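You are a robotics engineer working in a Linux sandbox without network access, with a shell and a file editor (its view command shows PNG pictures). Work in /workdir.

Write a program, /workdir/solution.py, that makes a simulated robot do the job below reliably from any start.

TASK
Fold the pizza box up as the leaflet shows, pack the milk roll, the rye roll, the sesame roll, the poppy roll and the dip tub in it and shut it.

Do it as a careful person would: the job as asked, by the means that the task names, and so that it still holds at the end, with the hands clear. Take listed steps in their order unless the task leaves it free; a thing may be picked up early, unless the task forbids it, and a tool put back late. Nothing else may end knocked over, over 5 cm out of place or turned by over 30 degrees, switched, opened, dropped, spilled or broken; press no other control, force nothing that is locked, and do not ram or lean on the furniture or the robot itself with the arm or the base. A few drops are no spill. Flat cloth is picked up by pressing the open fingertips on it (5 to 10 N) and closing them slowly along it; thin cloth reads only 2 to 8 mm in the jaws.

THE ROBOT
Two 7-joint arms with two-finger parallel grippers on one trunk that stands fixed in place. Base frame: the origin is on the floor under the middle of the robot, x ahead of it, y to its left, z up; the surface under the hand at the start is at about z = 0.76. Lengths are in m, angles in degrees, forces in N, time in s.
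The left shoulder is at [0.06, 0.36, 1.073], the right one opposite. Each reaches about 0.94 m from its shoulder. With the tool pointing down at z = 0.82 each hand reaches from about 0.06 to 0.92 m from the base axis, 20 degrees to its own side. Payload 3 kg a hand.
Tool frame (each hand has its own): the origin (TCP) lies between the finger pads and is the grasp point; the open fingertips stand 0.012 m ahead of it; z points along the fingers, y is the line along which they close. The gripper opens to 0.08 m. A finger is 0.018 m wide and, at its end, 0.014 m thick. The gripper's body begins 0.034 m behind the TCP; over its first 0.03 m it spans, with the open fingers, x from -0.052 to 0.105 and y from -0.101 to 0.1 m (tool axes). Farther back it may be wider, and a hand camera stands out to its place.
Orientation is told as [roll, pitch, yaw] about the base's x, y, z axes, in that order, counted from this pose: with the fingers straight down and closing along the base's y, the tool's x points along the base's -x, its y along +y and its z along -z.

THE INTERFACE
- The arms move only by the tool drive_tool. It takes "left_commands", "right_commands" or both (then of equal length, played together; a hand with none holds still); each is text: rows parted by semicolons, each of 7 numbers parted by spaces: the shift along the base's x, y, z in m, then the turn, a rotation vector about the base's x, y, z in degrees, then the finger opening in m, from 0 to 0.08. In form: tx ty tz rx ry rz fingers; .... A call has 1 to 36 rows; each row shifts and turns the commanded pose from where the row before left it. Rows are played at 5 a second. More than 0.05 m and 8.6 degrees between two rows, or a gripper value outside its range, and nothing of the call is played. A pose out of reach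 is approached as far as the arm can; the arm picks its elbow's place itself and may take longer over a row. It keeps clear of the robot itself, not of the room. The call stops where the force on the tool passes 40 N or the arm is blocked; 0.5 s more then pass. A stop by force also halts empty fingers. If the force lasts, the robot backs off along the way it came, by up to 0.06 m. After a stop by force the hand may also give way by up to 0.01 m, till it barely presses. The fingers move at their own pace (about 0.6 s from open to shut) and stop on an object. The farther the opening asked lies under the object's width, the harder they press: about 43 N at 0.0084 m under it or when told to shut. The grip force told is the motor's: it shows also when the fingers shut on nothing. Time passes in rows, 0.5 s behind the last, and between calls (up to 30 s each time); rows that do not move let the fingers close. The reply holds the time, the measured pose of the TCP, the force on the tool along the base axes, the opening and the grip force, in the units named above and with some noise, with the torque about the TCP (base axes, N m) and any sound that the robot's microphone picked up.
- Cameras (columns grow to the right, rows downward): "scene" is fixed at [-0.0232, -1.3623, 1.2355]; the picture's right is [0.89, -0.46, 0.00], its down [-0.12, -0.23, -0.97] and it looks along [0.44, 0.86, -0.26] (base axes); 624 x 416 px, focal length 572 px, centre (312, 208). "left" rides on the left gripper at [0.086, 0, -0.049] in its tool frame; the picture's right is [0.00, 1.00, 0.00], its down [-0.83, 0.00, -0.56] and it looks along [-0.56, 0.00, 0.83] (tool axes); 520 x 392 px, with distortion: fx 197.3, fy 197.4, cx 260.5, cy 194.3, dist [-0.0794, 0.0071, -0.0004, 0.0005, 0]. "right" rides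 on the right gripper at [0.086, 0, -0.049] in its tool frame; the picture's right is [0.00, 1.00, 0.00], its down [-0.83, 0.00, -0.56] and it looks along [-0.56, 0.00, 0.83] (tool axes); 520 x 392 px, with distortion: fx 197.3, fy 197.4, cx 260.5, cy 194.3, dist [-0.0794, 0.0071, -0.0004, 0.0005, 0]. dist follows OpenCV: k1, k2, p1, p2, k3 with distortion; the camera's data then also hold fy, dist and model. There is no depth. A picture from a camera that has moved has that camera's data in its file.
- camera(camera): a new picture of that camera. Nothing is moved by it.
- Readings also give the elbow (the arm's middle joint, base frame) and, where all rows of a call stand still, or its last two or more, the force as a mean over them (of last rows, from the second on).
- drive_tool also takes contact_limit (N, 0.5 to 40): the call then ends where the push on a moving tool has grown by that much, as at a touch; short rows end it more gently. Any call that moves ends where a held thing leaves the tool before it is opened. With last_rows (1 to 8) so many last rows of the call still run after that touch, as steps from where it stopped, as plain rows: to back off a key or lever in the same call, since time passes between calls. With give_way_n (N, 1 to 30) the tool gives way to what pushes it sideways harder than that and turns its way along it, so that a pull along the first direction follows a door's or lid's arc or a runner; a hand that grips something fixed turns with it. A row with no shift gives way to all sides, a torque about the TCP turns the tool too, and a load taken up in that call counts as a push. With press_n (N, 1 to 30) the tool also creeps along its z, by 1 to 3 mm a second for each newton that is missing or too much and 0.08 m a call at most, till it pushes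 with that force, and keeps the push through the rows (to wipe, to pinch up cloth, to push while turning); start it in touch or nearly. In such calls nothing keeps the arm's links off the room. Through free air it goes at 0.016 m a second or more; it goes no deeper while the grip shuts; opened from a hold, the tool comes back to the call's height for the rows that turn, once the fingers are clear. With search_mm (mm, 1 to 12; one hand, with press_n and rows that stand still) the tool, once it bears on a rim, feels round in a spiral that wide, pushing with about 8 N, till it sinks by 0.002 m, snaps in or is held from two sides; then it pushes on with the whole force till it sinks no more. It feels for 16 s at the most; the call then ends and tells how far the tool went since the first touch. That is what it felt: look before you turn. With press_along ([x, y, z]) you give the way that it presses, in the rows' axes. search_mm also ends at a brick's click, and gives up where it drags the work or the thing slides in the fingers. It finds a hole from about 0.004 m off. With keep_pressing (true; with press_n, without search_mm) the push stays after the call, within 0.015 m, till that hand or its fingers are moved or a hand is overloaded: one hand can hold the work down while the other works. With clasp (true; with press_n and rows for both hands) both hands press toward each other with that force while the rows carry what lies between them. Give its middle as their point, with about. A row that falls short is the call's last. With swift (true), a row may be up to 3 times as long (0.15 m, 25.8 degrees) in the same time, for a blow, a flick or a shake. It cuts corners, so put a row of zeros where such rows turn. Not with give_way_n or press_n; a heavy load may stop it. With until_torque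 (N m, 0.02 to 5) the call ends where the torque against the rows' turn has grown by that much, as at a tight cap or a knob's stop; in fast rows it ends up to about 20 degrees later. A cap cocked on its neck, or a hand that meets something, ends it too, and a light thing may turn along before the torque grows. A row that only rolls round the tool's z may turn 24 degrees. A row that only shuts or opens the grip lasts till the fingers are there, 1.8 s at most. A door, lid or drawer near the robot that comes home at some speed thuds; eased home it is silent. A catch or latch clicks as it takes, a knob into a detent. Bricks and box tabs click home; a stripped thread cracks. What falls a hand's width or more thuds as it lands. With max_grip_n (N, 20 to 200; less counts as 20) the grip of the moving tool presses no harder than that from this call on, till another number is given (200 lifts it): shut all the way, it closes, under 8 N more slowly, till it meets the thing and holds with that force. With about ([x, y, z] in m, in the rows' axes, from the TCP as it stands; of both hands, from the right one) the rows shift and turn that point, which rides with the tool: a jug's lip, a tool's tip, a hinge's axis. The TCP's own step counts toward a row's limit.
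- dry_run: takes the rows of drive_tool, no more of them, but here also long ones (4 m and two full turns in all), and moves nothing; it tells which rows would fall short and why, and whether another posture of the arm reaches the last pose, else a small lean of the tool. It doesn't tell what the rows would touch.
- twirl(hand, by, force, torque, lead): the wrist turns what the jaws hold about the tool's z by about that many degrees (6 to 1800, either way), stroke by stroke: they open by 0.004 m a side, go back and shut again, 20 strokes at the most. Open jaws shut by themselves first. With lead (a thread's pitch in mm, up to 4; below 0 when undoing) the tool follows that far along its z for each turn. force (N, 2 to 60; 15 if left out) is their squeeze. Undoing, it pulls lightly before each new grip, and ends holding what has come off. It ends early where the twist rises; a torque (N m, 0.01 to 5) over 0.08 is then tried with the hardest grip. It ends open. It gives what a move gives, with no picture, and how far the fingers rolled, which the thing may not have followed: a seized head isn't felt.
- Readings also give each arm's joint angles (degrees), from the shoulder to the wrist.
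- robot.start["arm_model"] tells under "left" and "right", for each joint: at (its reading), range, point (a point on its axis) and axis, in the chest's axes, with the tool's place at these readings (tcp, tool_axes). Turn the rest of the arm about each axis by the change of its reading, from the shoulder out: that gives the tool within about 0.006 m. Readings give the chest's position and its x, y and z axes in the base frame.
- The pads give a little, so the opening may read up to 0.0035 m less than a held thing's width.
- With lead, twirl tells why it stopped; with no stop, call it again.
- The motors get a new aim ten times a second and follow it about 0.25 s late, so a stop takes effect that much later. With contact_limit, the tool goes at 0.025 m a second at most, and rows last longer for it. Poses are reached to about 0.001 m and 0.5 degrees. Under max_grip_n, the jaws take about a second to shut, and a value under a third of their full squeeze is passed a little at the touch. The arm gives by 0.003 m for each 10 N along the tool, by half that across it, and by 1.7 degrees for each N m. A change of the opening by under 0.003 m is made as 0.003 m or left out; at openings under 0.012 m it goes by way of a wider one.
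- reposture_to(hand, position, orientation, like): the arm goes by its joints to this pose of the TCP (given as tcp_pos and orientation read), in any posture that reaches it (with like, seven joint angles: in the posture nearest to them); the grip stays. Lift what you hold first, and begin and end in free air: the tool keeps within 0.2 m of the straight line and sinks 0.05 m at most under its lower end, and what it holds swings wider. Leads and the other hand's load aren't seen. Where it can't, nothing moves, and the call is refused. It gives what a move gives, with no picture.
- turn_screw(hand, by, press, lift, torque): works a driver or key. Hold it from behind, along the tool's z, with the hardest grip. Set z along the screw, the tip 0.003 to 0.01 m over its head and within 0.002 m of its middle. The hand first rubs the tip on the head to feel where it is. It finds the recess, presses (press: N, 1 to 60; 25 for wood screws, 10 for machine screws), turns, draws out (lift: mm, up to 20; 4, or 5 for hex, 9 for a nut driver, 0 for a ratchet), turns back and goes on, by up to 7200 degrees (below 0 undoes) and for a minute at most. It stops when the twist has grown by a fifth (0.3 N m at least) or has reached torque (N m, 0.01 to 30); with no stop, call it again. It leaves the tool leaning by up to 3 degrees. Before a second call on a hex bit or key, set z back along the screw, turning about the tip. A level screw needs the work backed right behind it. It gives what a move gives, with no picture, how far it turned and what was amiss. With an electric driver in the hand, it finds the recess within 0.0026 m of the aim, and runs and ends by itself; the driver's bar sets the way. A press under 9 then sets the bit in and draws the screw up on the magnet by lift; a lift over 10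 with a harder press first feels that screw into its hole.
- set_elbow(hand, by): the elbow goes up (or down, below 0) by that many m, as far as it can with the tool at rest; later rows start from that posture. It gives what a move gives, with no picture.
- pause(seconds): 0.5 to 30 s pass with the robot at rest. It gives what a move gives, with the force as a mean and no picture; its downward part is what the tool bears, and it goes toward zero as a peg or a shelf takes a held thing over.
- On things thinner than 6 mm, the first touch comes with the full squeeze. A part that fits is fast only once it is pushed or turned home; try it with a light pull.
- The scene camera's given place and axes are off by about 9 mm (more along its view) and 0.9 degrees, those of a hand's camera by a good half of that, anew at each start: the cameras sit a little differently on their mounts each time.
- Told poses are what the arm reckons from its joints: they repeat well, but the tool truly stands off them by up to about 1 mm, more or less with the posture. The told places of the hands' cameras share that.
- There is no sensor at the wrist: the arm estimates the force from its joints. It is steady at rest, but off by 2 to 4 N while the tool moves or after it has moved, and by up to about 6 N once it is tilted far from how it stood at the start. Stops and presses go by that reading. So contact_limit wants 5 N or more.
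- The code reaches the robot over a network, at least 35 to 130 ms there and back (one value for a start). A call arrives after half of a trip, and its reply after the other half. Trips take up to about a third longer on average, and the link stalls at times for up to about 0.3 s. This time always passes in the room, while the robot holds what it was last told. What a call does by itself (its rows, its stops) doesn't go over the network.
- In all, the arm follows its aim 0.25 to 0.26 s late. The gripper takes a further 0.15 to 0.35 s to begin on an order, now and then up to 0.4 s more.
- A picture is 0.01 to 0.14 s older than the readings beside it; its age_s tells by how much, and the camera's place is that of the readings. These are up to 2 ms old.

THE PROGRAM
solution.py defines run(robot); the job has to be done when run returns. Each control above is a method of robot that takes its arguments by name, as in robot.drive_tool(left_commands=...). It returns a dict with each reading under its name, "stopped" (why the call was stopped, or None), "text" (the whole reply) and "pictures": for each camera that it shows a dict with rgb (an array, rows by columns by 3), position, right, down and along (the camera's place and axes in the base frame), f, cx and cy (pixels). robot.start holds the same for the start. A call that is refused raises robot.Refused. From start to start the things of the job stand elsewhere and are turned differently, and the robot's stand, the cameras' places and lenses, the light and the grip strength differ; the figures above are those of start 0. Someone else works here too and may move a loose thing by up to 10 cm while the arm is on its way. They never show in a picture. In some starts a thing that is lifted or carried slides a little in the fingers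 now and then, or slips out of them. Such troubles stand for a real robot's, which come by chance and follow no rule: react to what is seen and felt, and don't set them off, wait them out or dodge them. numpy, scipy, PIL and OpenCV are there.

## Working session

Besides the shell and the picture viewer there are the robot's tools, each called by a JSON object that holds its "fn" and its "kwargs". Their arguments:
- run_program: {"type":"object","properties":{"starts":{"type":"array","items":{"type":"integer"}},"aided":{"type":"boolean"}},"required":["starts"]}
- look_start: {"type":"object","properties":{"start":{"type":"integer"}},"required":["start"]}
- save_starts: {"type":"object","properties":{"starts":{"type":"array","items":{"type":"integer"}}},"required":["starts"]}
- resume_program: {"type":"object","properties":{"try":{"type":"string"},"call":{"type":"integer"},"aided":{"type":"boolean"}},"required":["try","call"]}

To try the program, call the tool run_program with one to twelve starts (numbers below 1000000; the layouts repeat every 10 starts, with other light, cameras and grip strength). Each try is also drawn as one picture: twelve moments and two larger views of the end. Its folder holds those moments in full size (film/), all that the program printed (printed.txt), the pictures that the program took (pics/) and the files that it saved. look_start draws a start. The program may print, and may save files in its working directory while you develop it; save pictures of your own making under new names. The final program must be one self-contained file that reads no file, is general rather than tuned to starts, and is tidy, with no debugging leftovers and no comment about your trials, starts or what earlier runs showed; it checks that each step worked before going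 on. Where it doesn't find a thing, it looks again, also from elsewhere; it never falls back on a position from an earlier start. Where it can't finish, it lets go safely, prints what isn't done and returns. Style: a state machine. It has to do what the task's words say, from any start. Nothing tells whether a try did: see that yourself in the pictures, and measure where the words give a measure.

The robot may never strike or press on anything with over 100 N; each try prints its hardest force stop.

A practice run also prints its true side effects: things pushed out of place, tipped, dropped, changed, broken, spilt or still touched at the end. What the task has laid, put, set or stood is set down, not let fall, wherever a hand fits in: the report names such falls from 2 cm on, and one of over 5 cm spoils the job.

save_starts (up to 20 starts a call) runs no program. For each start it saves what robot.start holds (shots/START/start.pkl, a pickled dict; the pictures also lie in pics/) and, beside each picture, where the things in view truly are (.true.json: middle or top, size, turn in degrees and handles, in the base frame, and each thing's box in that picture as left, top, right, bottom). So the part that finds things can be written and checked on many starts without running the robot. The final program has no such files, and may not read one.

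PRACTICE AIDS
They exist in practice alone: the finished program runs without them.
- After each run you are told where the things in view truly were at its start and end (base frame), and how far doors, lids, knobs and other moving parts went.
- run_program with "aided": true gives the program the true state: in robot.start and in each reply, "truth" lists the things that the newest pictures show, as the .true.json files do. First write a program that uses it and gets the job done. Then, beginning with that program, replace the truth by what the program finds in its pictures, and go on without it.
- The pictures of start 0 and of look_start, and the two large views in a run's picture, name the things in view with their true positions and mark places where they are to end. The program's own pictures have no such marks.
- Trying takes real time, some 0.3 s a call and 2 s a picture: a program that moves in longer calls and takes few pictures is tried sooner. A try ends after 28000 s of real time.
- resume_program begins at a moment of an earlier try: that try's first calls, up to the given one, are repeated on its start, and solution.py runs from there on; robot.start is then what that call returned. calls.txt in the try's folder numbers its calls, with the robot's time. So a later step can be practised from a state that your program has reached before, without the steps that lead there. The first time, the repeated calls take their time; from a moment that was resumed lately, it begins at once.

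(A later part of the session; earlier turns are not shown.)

```bash
cd /workdir; ls; wc -l fin/*; ls runs | tail -15
```

```text
cat.py
dev
fin
mk.py
mk.sh
pics
runs
shots
show.sh
solution.py
start0
tmp
  119 fin/a_geom.py
  114 fin/b_box.py
  356 fin/c_see.py
  149 fin/d_arms.py
  436 fin/e_job.py
  184 fin/f_lid.py
  106 fin/g_pack.py
   82 fin/h_shut.py
 1546 total
100_start2011
100_start2014
101_start2004
102_start2020
102_start2021
102_start2022
102_start2023
102_start2024
102_start2025
102_start2026
102_start2027
102_start2028
102_start2029
102_start2034
102_start2035
```

```bash
cd /workdir; cat fin/a_geom.py fin/b_box.py fin/c_see.py
```

```text
"""Folds the pizza box, packs four rolls and the dip tub in it and shuts it."""
import re
from collections import Counter
from contextlib import suppress

import cv2
import numpy as np
from scipy.optimize import least_squares, linear_sum_assignment
from scipy.spatial.transform import Rotation

LEFT, RIGHT = 'left', 'right'
HANDS = (LEFT, RIGHT)
TABLE_Z = 0.76
SHOULDERS = {LEFT: (0.06, 0.36), RIGHT: (0.06, -0.36)}
TIP = 0.012
TOOL_DOWN = np.diag([-1.0, 1.0, -1.0])


class Failed(Exception):
    """A step cannot be finished."""


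# ---------------------------------------------------------------- geometry

def vec(*a):
    return np.array(a, float)


def sin(degrees):
    return np.sin(np.radians(degrees))


def cos(degrees):
    return np.cos(np.radians(degrees))


def unit(a):
    return a / np.maximum(np.linalg.norm(a, axis=-1, keepdims=True), 1e-12)


def turn(axis, degrees):
    return Rotation.from_rotvec(np.radians(degrees) * unit(vec(*axis))).as_matrix()


def wrap(degrees, near=0.0):
    return (degrees - near + 180) % 360 - 180 + near


class Pose:
    """A hand: its TCP, its lean from upright, its yaw (not wrapped) and its opening."""

    def __init__(self, p, lean, yaw, width):
        self.p, self.lean, self.yaw, self.width = vec(*p), lean, yaw, width
        self.axes = lean @ turn((0, 0, 1), yaw) @ TOOL_DOWN

    @staticmethod
    def from_axes(p, axes, near, width):
        back = -axes[:, 2]
        hinge = np.cross((0, 0, 1), back)
        lean = turn(hinge, np.degrees(np.arctan2(np.linalg.norm(hinge), back[2])))
        flat = lean.T @ axes @ TOOL_DOWN
        return Pose(p, lean, wrap(np.degrees(np.arctan2(flat[1, 0], flat[0, 0])), near), width)

    def moved(self, shift):
        return Pose(self.p + shift, self.lean, self.yaw, self.width)

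    def raised(self, dz):
        return self.moved(vec(0, 0, dz))

    def opened(self, width):
        return Pose(self.p, self.lean, self.yaw, width)

    def carried(self, start, goal):
        """This pose, if it rides along with a frame from `start` to `goal`."""
        swing = goal.axes @ start.axes.T
        return Pose(goal.world(start.local(self.p)), swing @ self.lean @ swing.T, self.yaw + goal.angle - start.angle, self.width)

    def rows_to(self, other, step, swing):
        lean = np.degrees(Rotation.from_matrix(other.lean @ self.lean.T).magnitude())
        rows = max(np.linalg.norm(other.p - self.p) / step, (abs(other.yaw - self.yaw) + lean) / swing)
        return max(1, int(np.ceil(rows - 1e-6)))

    def toward(self, other, share):
        swing = Rotation.from_matrix(other.lean @ self.lean.T).as_rotvec()
        return Pose(self.p + share * (other.p - self.p), Rotation.from_rotvec(share * swing).as_matrix() @ self.lean,
                    self.yaw + share * (other.yaw - self.yaw), other.width)


class Frame:
    """A frame on the table. In the box's frame +y is the front and +x the side far from the robot at first."""

    def __init__(self, x, y, angle):
        self.x, self.y, self.angle = x, y, angle
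        self.origin, self.axes = vec(x, y, TABLE_Z), turn((0, 0, 1), angle)

    def world(self, points):
        return self.origin + np.asarray(points, float) @ self.axes.T

    def local(self, points):
        return (np.asarray(points, float) - self.origin) @ self.axes

    def way(self, *direction):
        return self.axes @ vec(*direction)

    def toward(self, other, share):
        return Frame(*((1 - share) * vec(self.x, self.y, self.angle) + share * vec(other.x, other.y, other.angle)))

    def turned(self, angle, about):
        pivot = self.world(about)
        return Frame(*(pivot + turn((0, 0, 1), angle) @ (self.origin - pivot))[:2], self.angle + angle)

    def pose(self, at, yaw, lean_x=0.0, lean_y=0.0, width=0.0, on=(0, 0, 0)):
        """The point `on` (tool axes, from between the fingertips) lies at `at`; the wrist leans toward +x and +y."""
        lean = self.axes @ turn((1, 0, 0), -lean_y) @ turn((0, 1, 0), lean_x) @ self.axes.T
        pose = Pose(self.world(at), lean, self.angle + yaw, width)
        return pose.moved(-pose.axes @ (vec(*on) + vec(0, 0, TIP)))


BASE = Frame(0.0, 0.0, 0.0)


# ---------------------------------------------------------------- the box

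CARD = 0.003
HALF_X, HALF_Y, WALL = 0.0915, 0.0965, 0.053
NEAR, FAR = -1, 1
FRONT, BACK = 1, -1
SIDES = [('side', side) for side in (NEAR, FAR)]
WINGS = [('wing', side) for side in (NEAR, FAR)]
EARS = [('ear', side, end) for side in (FAR, NEAR) for end in (FRONT, BACK)]


def both_ways(*half):
    return list(half) + [(u, -v) for u, v in half[::-1]]


def cut_blank():
    """Panel: parent, hinge point and direction away from the hinge (in the parent), outline (away from, along the hinge)."""
    cut = {'base': (None, None, None, both_ways((-HALF_Y, HALF_X), (HALF_Y, HALF_X))),
           'front wall': ('base', (HALF_Y, 0), (1, 0), both_ways((0, HALF_X), (WALL, HALF_X))),
           'wall top': ('front wall', (WALL, 0), (1, 0), both_ways((0, 0.089), (0.007, 0.089))),
           'inner wall': ('wall top', (0.007, 0), (1, 0), both_ways((0, 0.089), (0.051, 0.0868))),
           'back wall': ('base', (-HALF_Y, 0), (-1, 0), both_ways((0, HALF_X), (WALL, HALF_X))),
           'lid': ('back wall', (WALL, 0), (1, 0), both_ways((0, 0.088), (0.184, 0.088))),
           'flap': ('lid', (0.184, 0), (1, 0), both_ways((0, 0.0832), (0.0455, 0.071)))}
    ear = ((0, 0.002), (0.0593, 0.002), (0.0593, 0.0415), (0.042, 0.0515), (0, 0.0515))
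    wing = ((0, 0.0052), (0.015, 0.0115), (0.03, 0.0275), (0.039, 0.0432), (0.045, 0.058), (0.045, 0.158), (0, 0.178))
    for side in (NEAR, FAR):
        cut['side', side] = ('base', (0, side * HALF_X), (0, side), both_ways((0, 0.093), (WALL, 0.093)))
        cut['wing', side] = ('lid', (0, -side * 0.088), (0, -side), [(u, side * v) for u, v in wing])
        for end in (FRONT, BACK):
            way = -side * end
            cut['ear', side, end] = (('side', side), (0, way * 0.093), (0, way), [(u, -way * v) for u, v in ear])
    return cut


CUT = cut_blank()


class Panel:
    """A panel in the box's frame: u leads away from its hinge, v along it, n is its inner face's normal."""

    def __init__(self, origin, u, v, n, outline):
        self.origin, self.u, self.v, self.n, self.outline = origin, u, v, n, np.array(outline, float)

    def at(self, u, v=0.0, n=0.0):
        return self.origin + np.multiply.outer(u, self.u) + np.multiply.outer(v, self.v) + n * self.n

    def covers(self, points):
        u, v = (points - self.origin) @ self.u, (points - self.origin) @ self.v
        corners = self.outline
        edges = np.roll(corners, -1, 0) - corners
        sides = edges[:, 0] * (v[:, None] - corners[:, 1]) - edges[:, 1] * (u[:, None] - corners[:, 0])
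        return (sides >= 0).all(1) | (sides <= 0).all(1)

    def crosses(self, eye, points):
        """Whether the rays from the eye through the points meet the panel."""
        rays = points - eye
        reach = (self.origin - eye) @ self.n / (rays @ self.n + 1e-12)
        return (reach > 0) & self.covers(eye + reach[:, None] * rays)


def fold(angles):
    """All panels, with the creases at these angles."""
    panels = {'base': Panel(vec(0, 0, CARD / 2), vec(0, 1, 0), vec(1, 0, 0), vec(0, 0, 1), CUT['base'][3])}
    for name, (parent, hinge, away, outline) in CUT.items():
        if parent:
            p, c, s = panels[parent], cos(angles.get(name, 0.0)), sin(angles.get(name, 0.0))
            u, v = away[0] * p.u + away[1] * p.v, away[0] * p.v - away[1] * p.u
            panels[name] = Panel(p.at(*hinge), c * u + s * p.n, v, c * p.n - s * u, outline)
    return panels


def edge_samples(outline, spacing=0.007):
    """Rows of u, v and the outward direction, all round an outline."""
    corners, rows = np.array(outline, float), []
    for a, b in zip(corners, np.roll(corners, -1, 0)):
        count = max(1, round(np.linalg.norm(b - a) / spacing))
        out = unit(vec(b[1] - a[1], a[0] - b[0]))
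        out *= np.sign(out @ (a - corners.mean(0)))
        rows += [(*(a + (b - a) * (i + 0.5) / count), *out) for i in range(count)]
    return np.array(rows)


EDGES = {name: edge_samples(cut[3]) for name, cut in CUT.items()}
EDGE_OWNERS = np.concatenate([[i] * len(rows) for i, rows in enumerate(EDGES.values())])


def edge_points(panels):
    return np.vstack([panels[name].at(rows[:, 0], rows[:, 1]) for name, rows in EDGES.items()])


def finger_points(width=0.0, fingers=(-1, 1)):
    """Points on the fingers' surface, in tool axes from between the fingertips."""
    ring = ((-1, 0), (0, 0), (1, 0), (-1, 0.5), (1, 0.5), (-1, 1), (-0.5, 1), (0, 1), (0.5, 1), (1, 1))
    return np.array([(a * np.interp(d, (0, 0.046), (0.009, 0.0105)),
                      finger * (width / 2 + b * np.interp(d, (0, 0.036), (0.014, 0.0264))), -d)
                     for d in np.linspace(0, 0.046, 47) for finger in fingers for a, b in ring])


def against(frame, panel, at, yaw, lean_x=0.0, lean_y=0.0, gap=0.0, width=0.0, fingers=(-1, 1), way=None):
    """Fingertips at `at`, moved along `way` (else outward) till the fingers just touch the panel's outer face."""
    way = -panel.n if way is None else vec(*way)
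    points = at + finger_points(width, fingers) @ BASE.pose(at, yaw, lean_x, lean_y).axes.T
    depth = ((points - panel.origin) @ panel.n + CARD / 2) / -(way @ panel.n)
    over = panel.covers(points + depth[:, None] * way)
    return frame.pose(at + ((depth[over] if over.any() else depth).max() + gap) * way, yaw, lean_x, lean_y, width)


def pinch(frame, at, back, camera, width=0.0, out=0.0):
    """The TCP lies at `at`, or `out` from there; the wrist and the camera lie in these two directions."""
    axes = frame.axes @ np.column_stack([camera, np.cross(camera, back), -back])
    return Pose.from_axes(frame.world(at + out * back), axes, 0, width)


# ---------------------------------------------------------------- seeing

# How far a hand's camera tends to sit off its told place (m) and axes (rad).
MOUNT_SPREAD = (0.005, 0.005, 0.009, 0.01, 0.01, 0.01)


def robot_spheres(readings):
    """Spheres (x, y, z, radius) that cover both hands and forearms."""
    spheres = []
    for hand in HANDS:
        tcp, half = vec(*readings[hand + '_tcp_pos']), readings[hand + '_gripper_width'] / 2
        axes = Rotation.from_euler('xyz', readings[hand + '_orientation'], degrees=True).as_matrix() @ TOOL_DOWN
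        parts = [((0, y, -0.062), 0.036) for y in np.linspace(-0.085, 0.085, 9)]
        parts += [((0, side * (half + y), z), r) for side in (-1, 1)
                  for y, z, r in ((0.006, 0.004, 0.017), (0.009, -0.01, 0.018), (0.013, -0.026, 0.021))]
        parts += [((0, 0, z), 0.055) for z in (-0.11, -0.15, -0.2)] + [((0.088, 0, -0.062), 0.03)]
        spheres += [(*(tcp + axes @ at), radius) for at, radius in parts]
        wrist, elbow = tcp - 0.21 * axes[:, 2], vec(*readings[hand + '_elbow'])
        spheres += [(*(wrist + share * (elbow - wrist)), 0.085) for share in np.linspace(0.15, 1, 7)]
    return np.array(spheres)


def tints(rgb):
    """Warmth (red over blue), redness (red over green) and lightness, as logarithms."""
    red, green, blue = np.moveaxis(np.log(rgb), -1, 0)
    return np.stack([red - blue, red - green, red], -1)


class View:
    """A hand camera's picture, with the table's colour as white. `mount` corrects the camera's told place."""

    def __init__(self, hand, picture, spheres, mount, table_edge):
        self.hand, self.picture, self.mount, self.table_edge = hand, picture, mount, table_edge
        self.told = np.array([picture['right'], picture['down'], picture['along']], float)
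        self.rgb = picture['rgb'].astype(np.float32) + 4
        self.spheres = spheres[np.linalg.norm(spheres[:, :3] - picture['position'], axis=1) > spheres[:, 3] + 0.01]
        top = self.rgb[:len(self.rgb) * 2 // 3].reshape(-1, 3)
        self.rgb /= np.median(top[top[:, 2] >= np.percentile(top[:, 2], 88)], 0)

    def eye(self, mount=None):
        mount = self.mount if mount is None else mount
        return self.picture['position'] + mount[:3] @ self.told, Rotation.from_rotvec(mount[3:]).as_matrix().T @ self.told

    def project(self, points, mount=None):
        place, axes = self.eye(mount)
        seen, lens = (points - place) @ axes.T, self.picture
        x, y = (seen[..., i] / np.maximum(seen[..., 2], 1e-3) for i in (0, 1))
        k1, k2, p1, p2, k3 = lens.get('dist', (0, 0, 0, 0, 0))
        r2 = np.minimum(x * x + y * y, 4.0)
        gain = 1 + r2 * (k1 + r2 * (k2 + r2 * k3))
        x, y = (x * gain + 2 * p1 * x * y + p2 * (r2 + 2 * x * x) * (r2 < 4),
                y * gain + 2 * p2 * x * y + p1 * (r2 + 2 * y * y) * (r2 < 4))
        return np.stack([lens['f'] * x + lens['cx'], lens.get('fy', lens['f']) * y + lens['cy']], -1)

    def shows(self, points, margin=6):
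        """Whether the points lie in the picture and are not hidden by the robot."""
        place, axes = self.eye()
        pixels, (rows, columns) = self.project(points), self.rgb.shape[:2]
        inside = (pixels > margin).all(-1) & (pixels < vec(columns, rows) - margin).all(-1)
        rays, centres = unit(points - place), self.spheres[:, :3] - place
        along = rays @ centres.T
        hidden = (along > 0) & ((centres ** 2).sum(1) - along ** 2 < self.spheres[:, 3] ** 2)
        return inside & (rays @ axes[2] > 0.4) & ~hidden.any(-1)

    def has_table_behind(self, points):
        """Only there can card be told from what lies behind it: the floor has nearly its colour."""
        place = self.eye()[0]
        behind = place + (points - place) * (place[2] - TABLE_Z) / np.maximum(place[2] - points[:, 2:], 1e-3)
        return (behind[:, 0] > self.table_edge + 0.008) & (np.linalg.norm(behind - points, axis=1) < 0.4)

    @staticmethod
    def sample(image, pixels):
        flat = pixels.reshape(-1, pixels.shape[-2], 2).astype(np.float32)
        values = cv2.remap(image, flat[..., 0], flat[..., 1], cv2.INTER_LINEAR, borderMode=cv2.BORDER_REPLICATE)
        return values.reshape(pixels.shape[:-1] + image.shape[2:])


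def silhouette(view, frame, angles):
    """The edge samples that outline the box in a view: their numbers, places and outward directions (box frame)."""
    panels, eye = fold(angles), frame.local(view.eye()[0])
    points = edge_points(panels)
    flat = np.vstack([np.outer(rows[:, 2], panels[name].u) + np.outer(rows[:, 3], panels[name].v)
                      for name, rows in EDGES.items()])
    normals = np.array([panels[name].n for name in EDGES])[EDGE_OWNERS]
    out = unit(np.cross(points - eye, np.cross(flat, normals)))
    out *= np.where((out * flat).sum(1) < 0, -1, 1)[:, None]
    lips = out * (CARD / 2 * np.abs((out * normals).sum(1)))[:, None]
    free = view.shows(frame.world(points)) & view.has_table_behind(frame.world(points))
    for step in (0.0008, 0.005):
        for panel in panels.values():
            free &= ~panel.crosses(eye, points + lips + step * out)
    return np.flatnonzero(free), lips[free], out[free], points[free]


def find_edges(view, frame, angles, reach):
    """Where card meets table near the box's outline: sample numbers, lips, pixels, normals, and which were found."""
    numbers, lips, out, points = silhouette(view, frame, angles)
    if not len(numbers):
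        return numbers, lips, np.zeros((0, 2)), np.zeros((0, 2)), np.zeros(0, bool)
    along = np.cross(out, unit(points - frame.local(view.eye()[0])))
    pixels = view.project(frame.world(points + lips))
    tangents = unit(view.project(frame.world(points + lips + 0.001 * along)) - pixels)
    normals = tangents[:, ::-1] * (1, -1)
    normals *= np.sign(((view.project(frame.world(points + lips + 0.001 * out)) - pixels) * normals).sum(1))[:, None]
    steps = np.arange(-reach - 3, reach + 3.1, 0.5)
    line = pixels[:, None] + steps[:, None] * normals[:, None]
    rgb = np.mean([view.sample(view.rgb, line + side * tangents[:, None]) for side in (-1.2, 0, 1.2)], 0)
    card = rgb[..., 0] - rgb[..., 2]
    inner = sum(card[:, i:i - 12] for i in range(4)) / 4
    outer = sum(card[:, i:len(steps) - 12 + i] for i in range(9, 13)) / 4
    drop = np.where((outer < 0.55 * inner) & (tints(rgb)[:, 2:-10, 0] > 0.3), inner - outer, 0)
    best, each = np.argmax(drop * (1 - 0.3 * np.abs(steps[6:-6]) / reach), 1), np.arange(len(numbers))
    high, low = inner[each, best], outer[each, best]
    window = card[each[:, None], best[:, None] + np.arange(13)]
    share = np.clip((window - low[:, None]) / np.maximum(high - low, 0.01)[:, None], 0, 1)
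    offset = steps[best] + 0.5 * (share.sum(1) - 0.5)
    return numbers, lips, pixels + offset[:, None] * normals, normals, drop[each, best] > 0.08


def fit_box(views, frame, angles, creases=(), calibrate=()):
    """Fits the box's place and these creases (and the cameras' mounts) to the outline in the views."""
    mounts = {view.hand: view.mount for view in views if view.hand in calibrate}
    prior = np.concatenate([[frame.x, frame.y, frame.angle], [angles.get(name, 0.0) for name in creases], *mounts.values()])
    spread = np.concatenate([[0.02, 0.02, 8], [15] * len(creases), *[MOUNT_SPREAD] * len(mounts)])

    def unpack(z):
        values = prior + spread * z
        return (Frame(*values[:3]), {**angles, **dict(zip(creases, values[3:]))},
                dict(zip(mounts, values[3 + len(creases):].reshape(-1, 6))))

    def misfit(z):
        place, bends, trial = unpack(z)
        points = edge_points(fold(bends))
        errors = [((view.project(place.world(points[numbers] + lips), trial.get(view.hand)) - pixels) * normals).sum(1)[found]
                  for view, (numbers, lips, pixels, normals, found) in zip(views, edges)]
        return np.concatenate([*errors, z])

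    z = np.zeros(len(prior))
    for reach in (16, 9, 5, 3) if calibrate else (9, 5, 3):
        edges = [find_edges(view, *unpack(z)[:2], reach) for view in views]
        z = least_squares(misfit, z, loss='cauchy', f_scale=reach / 5, max_nfev=20).x
        for hand, mount in unpack(z)[2].items():
            mounts[hand][:] = mount
    return unpack(z)[:2]


def agreement(views, frame, angles, names=EDGES):
    """How many outline samples of these panels the views confirm, and how many they could."""
    wanted = [i for i, name in enumerate(EDGES) if name in names]
    confirmed = total = 0
    for view in views:
        numbers, lips, pixels, _, found = find_edges(view, frame, angles, 3)
        expected = view.project(frame.world(edge_points(fold(angles))[numbers] + lips))
        mine = np.isin(EDGE_OWNERS[numbers], wanted)
        confirmed += (mine & found & (np.linalg.norm(pixels - expected, axis=1) < 2)).sum()
        total += mine.sum()
    return confirmed, total


def agrees(views, frame, angles, share, names=EDGES):
    confirmed, total = agreement(views, frame, angles, names)
    return confirmed >= share * total - 4


def rim_contrast(views, frame, angles, name):
    """How clearly light and shade part along an ear's free edges: a folded ear has only card behind it."""
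    panel, rows = fold(angles)[name], EDGES[name]
    u, v, out_u, out_v = rows[(rows[:, 0] > 0.008) & (np.abs(rows[:, 1]) > 0.012)].T
    points, ahead = frame.world(panel.at(u, v)), frame.world(panel.at(u - 0.001 * out_v, v + 0.001 * out_u))
    total = 0.0
    for view in views:
        pixels = view.project(points)
        tangents = unit(view.project(ahead) - pixels)[:, None]
        line = pixels[:, None] + np.arange(-4, 5)[:, None] * tangents[..., ::-1] * (1, -1)
        light = np.log(sum(view.sample(view.rgb, line + side * tangents)[..., 0] for side in (-1.5, 0, 1.5)))
        total += np.tanh(np.abs(light[:, 2:] - light[:, :-2]).max(1) / 0.15) @ view.shows(points)
    return total


def measure_box(views, frame, angles, creases):
    """Fits the box, and sweeps each of these creases in case it stands far from where it should."""
    fitted, bends = fit_box(views, frame, angles, creases)
    angles = dict(angles)

    def merit(name, angle):
        confirmed, total = agreement(views, fitted, {**bends, name: angle})
        return confirmed - 0.3 * total

    for name in creases:
        best = max(np.arange(-36, 125, 4), key=lambda angle: merit(name, angle))
        if merit(name, best) > merit(name, bends[name]) + 8:
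            angles[name] = best
            fitted, bends = fit_box(views, fitted, angles, creases)
    for name in set(creases) & set(EARS):
        bends[name] = max(np.arange(-40, 125, 3), key=lambda angle: rim_contrast(views, fitted, {**bends, name: angle}, name))
    return fitted, bends


def search_box(views, frame, angles, shift, swing):
    """The place within `shift` and `swing` of a frame where the box's outline parts card from table best."""
    grid = np.arange(-shift, shift + 1e-6, 0.012)
    places = np.stack(np.meshgrid(frame.x + grid, frame.y + grid, [TABLE_Z]), -1).reshape(-1, 1, 3).astype(np.float32)
    turns = frame.angle + np.arange(-swing, swing + 1e-6, 4.0)
    scores = np.zeros((len(turns), len(places)))
    for view in views:
        bright = view.rgb[..., 0] > 0.45 * np.percentile(view.rgb[..., 0], 80)
        warm = tints(view.rgb)[..., 0] > 0.3
        colour = cv2.GaussianBlur(bright * np.where(warm, 1, -1).astype(np.float32), (0, 0), 2)
        colour[[0, -1]], colour[:, [0, -1]] = 0, 0
        if any(angles.values()):
            _, _, out, points = silhouette(view, frame, angles)
        else:
            points, out = flat_outline()
        keep = slice(0, None, max(1, len(points) // 60))
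        for i, angle in enumerate(turns if len(points) else ()):
            inner, outer = (view.sample(colour, view.project(places + (points + step * out)[keep] @ turn((0, 0, 1), angle).T))
                            for step in (-0.012, 0.012))
            scores[i] += np.minimum(inner, -outer).clip(0).sum(1)
    i, k = np.unravel_index(scores.argmax(), scores.shape)
    return Frame(float(places[k, 0, 0]), float(places[k, 0, 1]), wrap(turns[i]))


def flat_outline():
    panels = fold({})
    points = edge_points(panels)
    out = np.vstack([np.outer(rows[:, 2], panels[name].u) + np.outer(rows[:, 3], panels[name].v) for name, rows in EDGES.items()])
    free = ~np.any([panel.covers(points + 0.012 * out) for panel in panels.values()], 0)
    return points[free], out[free]


def find_table_edge(views, box):
    """The x of the table's near edge: the step from dark floor to bright top."""
    xs, found = np.arange(0.2, box.x, 0.001), []
    for view in views:
        for y in box.y + np.arange(-0.35, 0.2, 0.02):
            points = np.column_stack([xs, np.full((len(xs), 2), (y, TABLE_Z))])
            blue, shown = view.sample(view.rgb, view.project(points))[:, 2], view.shows(points)
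            rise = (blue[12:] - blue[:-12]) * (blue[12:] > 2.2 * blue[:-12]) * shown[12:] * shown[:-12]
            i = rise.argmax()
            if rise[i] > 0.35:
                found.append(xs[i + np.argmax(blue[i:] > blue[i] + rise[i] / 2)])
    if len(found) < 10 or np.median(np.abs(found - np.median(found))) > 0.005:
        raise Failed("the table's edge is not seen")
    return float(np.median(found))


TUB = 'dip tub'
ROLLS = {'milk roll': (0.66, 0.17, -0.1), 'rye roll': (0.95, 0.4, -0.7),
         'sesame roll': (1.04, 0.36, -0.28), 'poppy roll': (0.96, 0.27, -0.23)}
GOODS = (*ROLLS, TUB)
BOARD, PIXEL, ROLL_WARMTH = 0.008, 0.002, 0.6


class Good(Frame):
    """Where a roll or the tub lies, and the height of what it lies on."""

    def __init__(self, x, y, angle, floor):
        super().__init__(x, y, angle)
        self.floor = floor


def circle(radius, height=0.0, count=36):
    turns = np.arange(count) * 360 / count
    return np.column_stack([radius * cos(turns), radius * sin(turns), np.full(count, height)])


def cushion():
    """Points on a roll: a flattened ball, squarish from above."""
    round_, up = np.meshgrid(np.arange(0, 360, 6), np.arange(-80, 81, 10))
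    wide, tall = ((np.abs(cos(angle)) ** power + np.abs(sin(angle)) ** power) ** (-1 / power)
                  for angle, power in ((round_, 3.3), (up, 2.7)))
    radius = 0.0253 * wide * tall * cos(up)
    return np.stack([radius * cos(round_), radius * sin(round_), 0.012 + 0.0138 * tall * sin(up)], -1).reshape(-1, 3)


class Sorter:
    """Finds the goods in a view. A roll is warmer than all that lies round it; the tub has a white label in a red rim."""

    def __init__(self, view):
        self.view, self.eye = view, view.eye()[0]
        self.tint = cv2.GaussianBlur(tints(view.rgb), (0, 0), 0.8)
        self.warm = cv2.medianBlur(self.tint[..., 0] + 0.25 * self.tint[..., 2], 5)
        self.pale = -self.tint[..., 1]

    def colour(self, points):
        return np.median(self.view.sample(self.tint, self.view.project(points)[None])[0], 0)

    @staticmethod
    def contrast(inner, outer, scale, axis=-1):
        """How far the level drops outward all round, from -1 to 1. A rise to another roll does not count against it."""
        drops = np.tanh((inner - outer) / scale)
        return np.where(outer > ROLL_WARMTH, np.maximum(drops, 0), drops).mean(axis)

    def fit(self, is_tub, good):
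        """The place near a guess where the outline of a roll or of the tub's label follows an edge best, and how well."""
        view, eye = self.view, self.eye
        level, surface = (self.pale, circle(0.0212, 0.0256, 60)) if is_tub else (self.warm, cushion())
        ray = good.world((0, 0, good.floor + 0.015)) - eye
        pixel, across = np.linalg.norm(ray) / view.picture['f'], unit(np.cross(ray, (1, 0, 0)))
        out = circle(1, count=48)[:, :2] @ np.array([across, np.cross(unit(ray), across)])
        for step, swings in ((0.0018, np.arange(0, 90, 15)), (0.0005, np.arange(-12, 13, 4))):
            grid, gap, fits = step * np.arange(-4, 5), max(step, 1.4 * pixel), []
            shifts = np.stack(np.meshgrid(grid, grid, [0]), -1).reshape(-1, 1, 3)
            for angle in good.angle + swings:
                points = Frame(good.x, good.y, angle).world(surface + (0, 0, good.floor))
                rim = points[((points - eye) @ out.T / ((points - eye) @ ray)[:, None]).argmax(0)]
                inner, outer = (view.sample(level, view.project(rim + shifts + side * gap * out)) for side in (-1, 1))
                shown = view.shows(rim, 2)
                scores = self.contrast(inner * shown, outer * shown, 0.25)
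                i = scores.argmax()
                fits.append((scores[i], self.contrast(inner[i] * shown, outer[i] * shown, 0.06),
                             Good(*(good.origin + shifts[i, 0])[:2], angle, good.floor)))
            _, quality, good = max(fits, key=lambda fit: fit[0])
        return good, quality

    def find(self, is_tub, low, high, box):
        """The rolls, or the tubs, between two corners, each with its colour."""
        view = self.view
        axes = (np.arange(a - 0.036, b + 0.036, PIXEL) for a, b in zip(low, high))
        points = np.stack(np.meshgrid(*axes, TABLE_Z + 0.024), -1)[:, :, 0]
        plan = view.sample(self.pale if is_tub else self.warm, view.project(points))
        inner, outer = (0.012, 0.024) if is_tub else (0.018, 0.036)
        merit = self.contrast(np.percentile(around(plan, inner), 25, 0), around(plan, outer), 0.1, 0)
        merit *= around(view.shows(points, 2).astype(np.float32), 0.024).mean(0) > 0.8
        merit *= (points[..., :2] >= low).all(-1) & (points[..., :2] <= high).all(-1) & (unit(self.eye - points)[..., 2] > 0.55)
        merit = cv2.GaussianBlur(merit, (0, 0), 0.7) + 0.01 * cv2.distanceTransform(np.uint8(merit > 0.75), cv2.DIST_L2, 3)
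        while merit.max() > 0.75:
            point = points.reshape(-1, 3)[merit.argmax()]
            merit[np.linalg.norm(points - point, axis=-1) < 0.036] = 0
            in_box = box is not None and (np.abs(box.local(point)[:2]) < (HALF_X, HALF_Y)).all()
            floor = CARD if in_box else BOARD if self.colour(point + circle(0.036, -0.008))[0] > 0.3 else 0.0
            good, quality = self.fit(is_tub, Good(*point[:2], 0, floor))
            if quality > 0.6:
                yield good, self.colour(good.world(np.vstack([circle(r, floor + 0.022) for r in (0.006, 0.012, 0.017)])))

    def goods(self, low, high, box, known):
        """The goods between two corners by name. Rolls are told apart by their colour and by where they were last seen."""
        rolls = list(self.find(False, low, high, box))
        costs = np.zeros((len(ROLLS), len(rolls)))
        for i, (name, colour) in enumerate(ROLLS.items()):
            for k, (roll, seen) in enumerate(rolls):
                misfit = np.linalg.norm((seen - colour) / (0.1, 0.04, 0.2))
                stayed = name in known and np.linalg.norm(known[name].origin - roll.origin) < 0.02
                escaped = name in known and known[name].floor == CARD != roll.floor
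                costs[i, k] = 0 if escaped else min(0, misfit - 4 - 3 * stayed)
        found = {GOODS[i]: rolls[k][0] for i, k in zip(*linear_sum_assignment(costs)) if costs[i, k] < 0}
        found.update([(TUB, tub) for tub, seen in self.find(True, low, high, box) if seen[0] < 0.4][:1])
        return found


def around(plan, radius):
    """For each pixel of a plan, its values on a circle round it."""
    shifts = (np.float32([[1, 0, x], [0, 1, y]]) for x, y, _ in circle(radius / PIXEL, count=18))
    return np.array([cv2.warpAffine(plan, shift, plan.shape[1::-1]) for shift in shifts])
```

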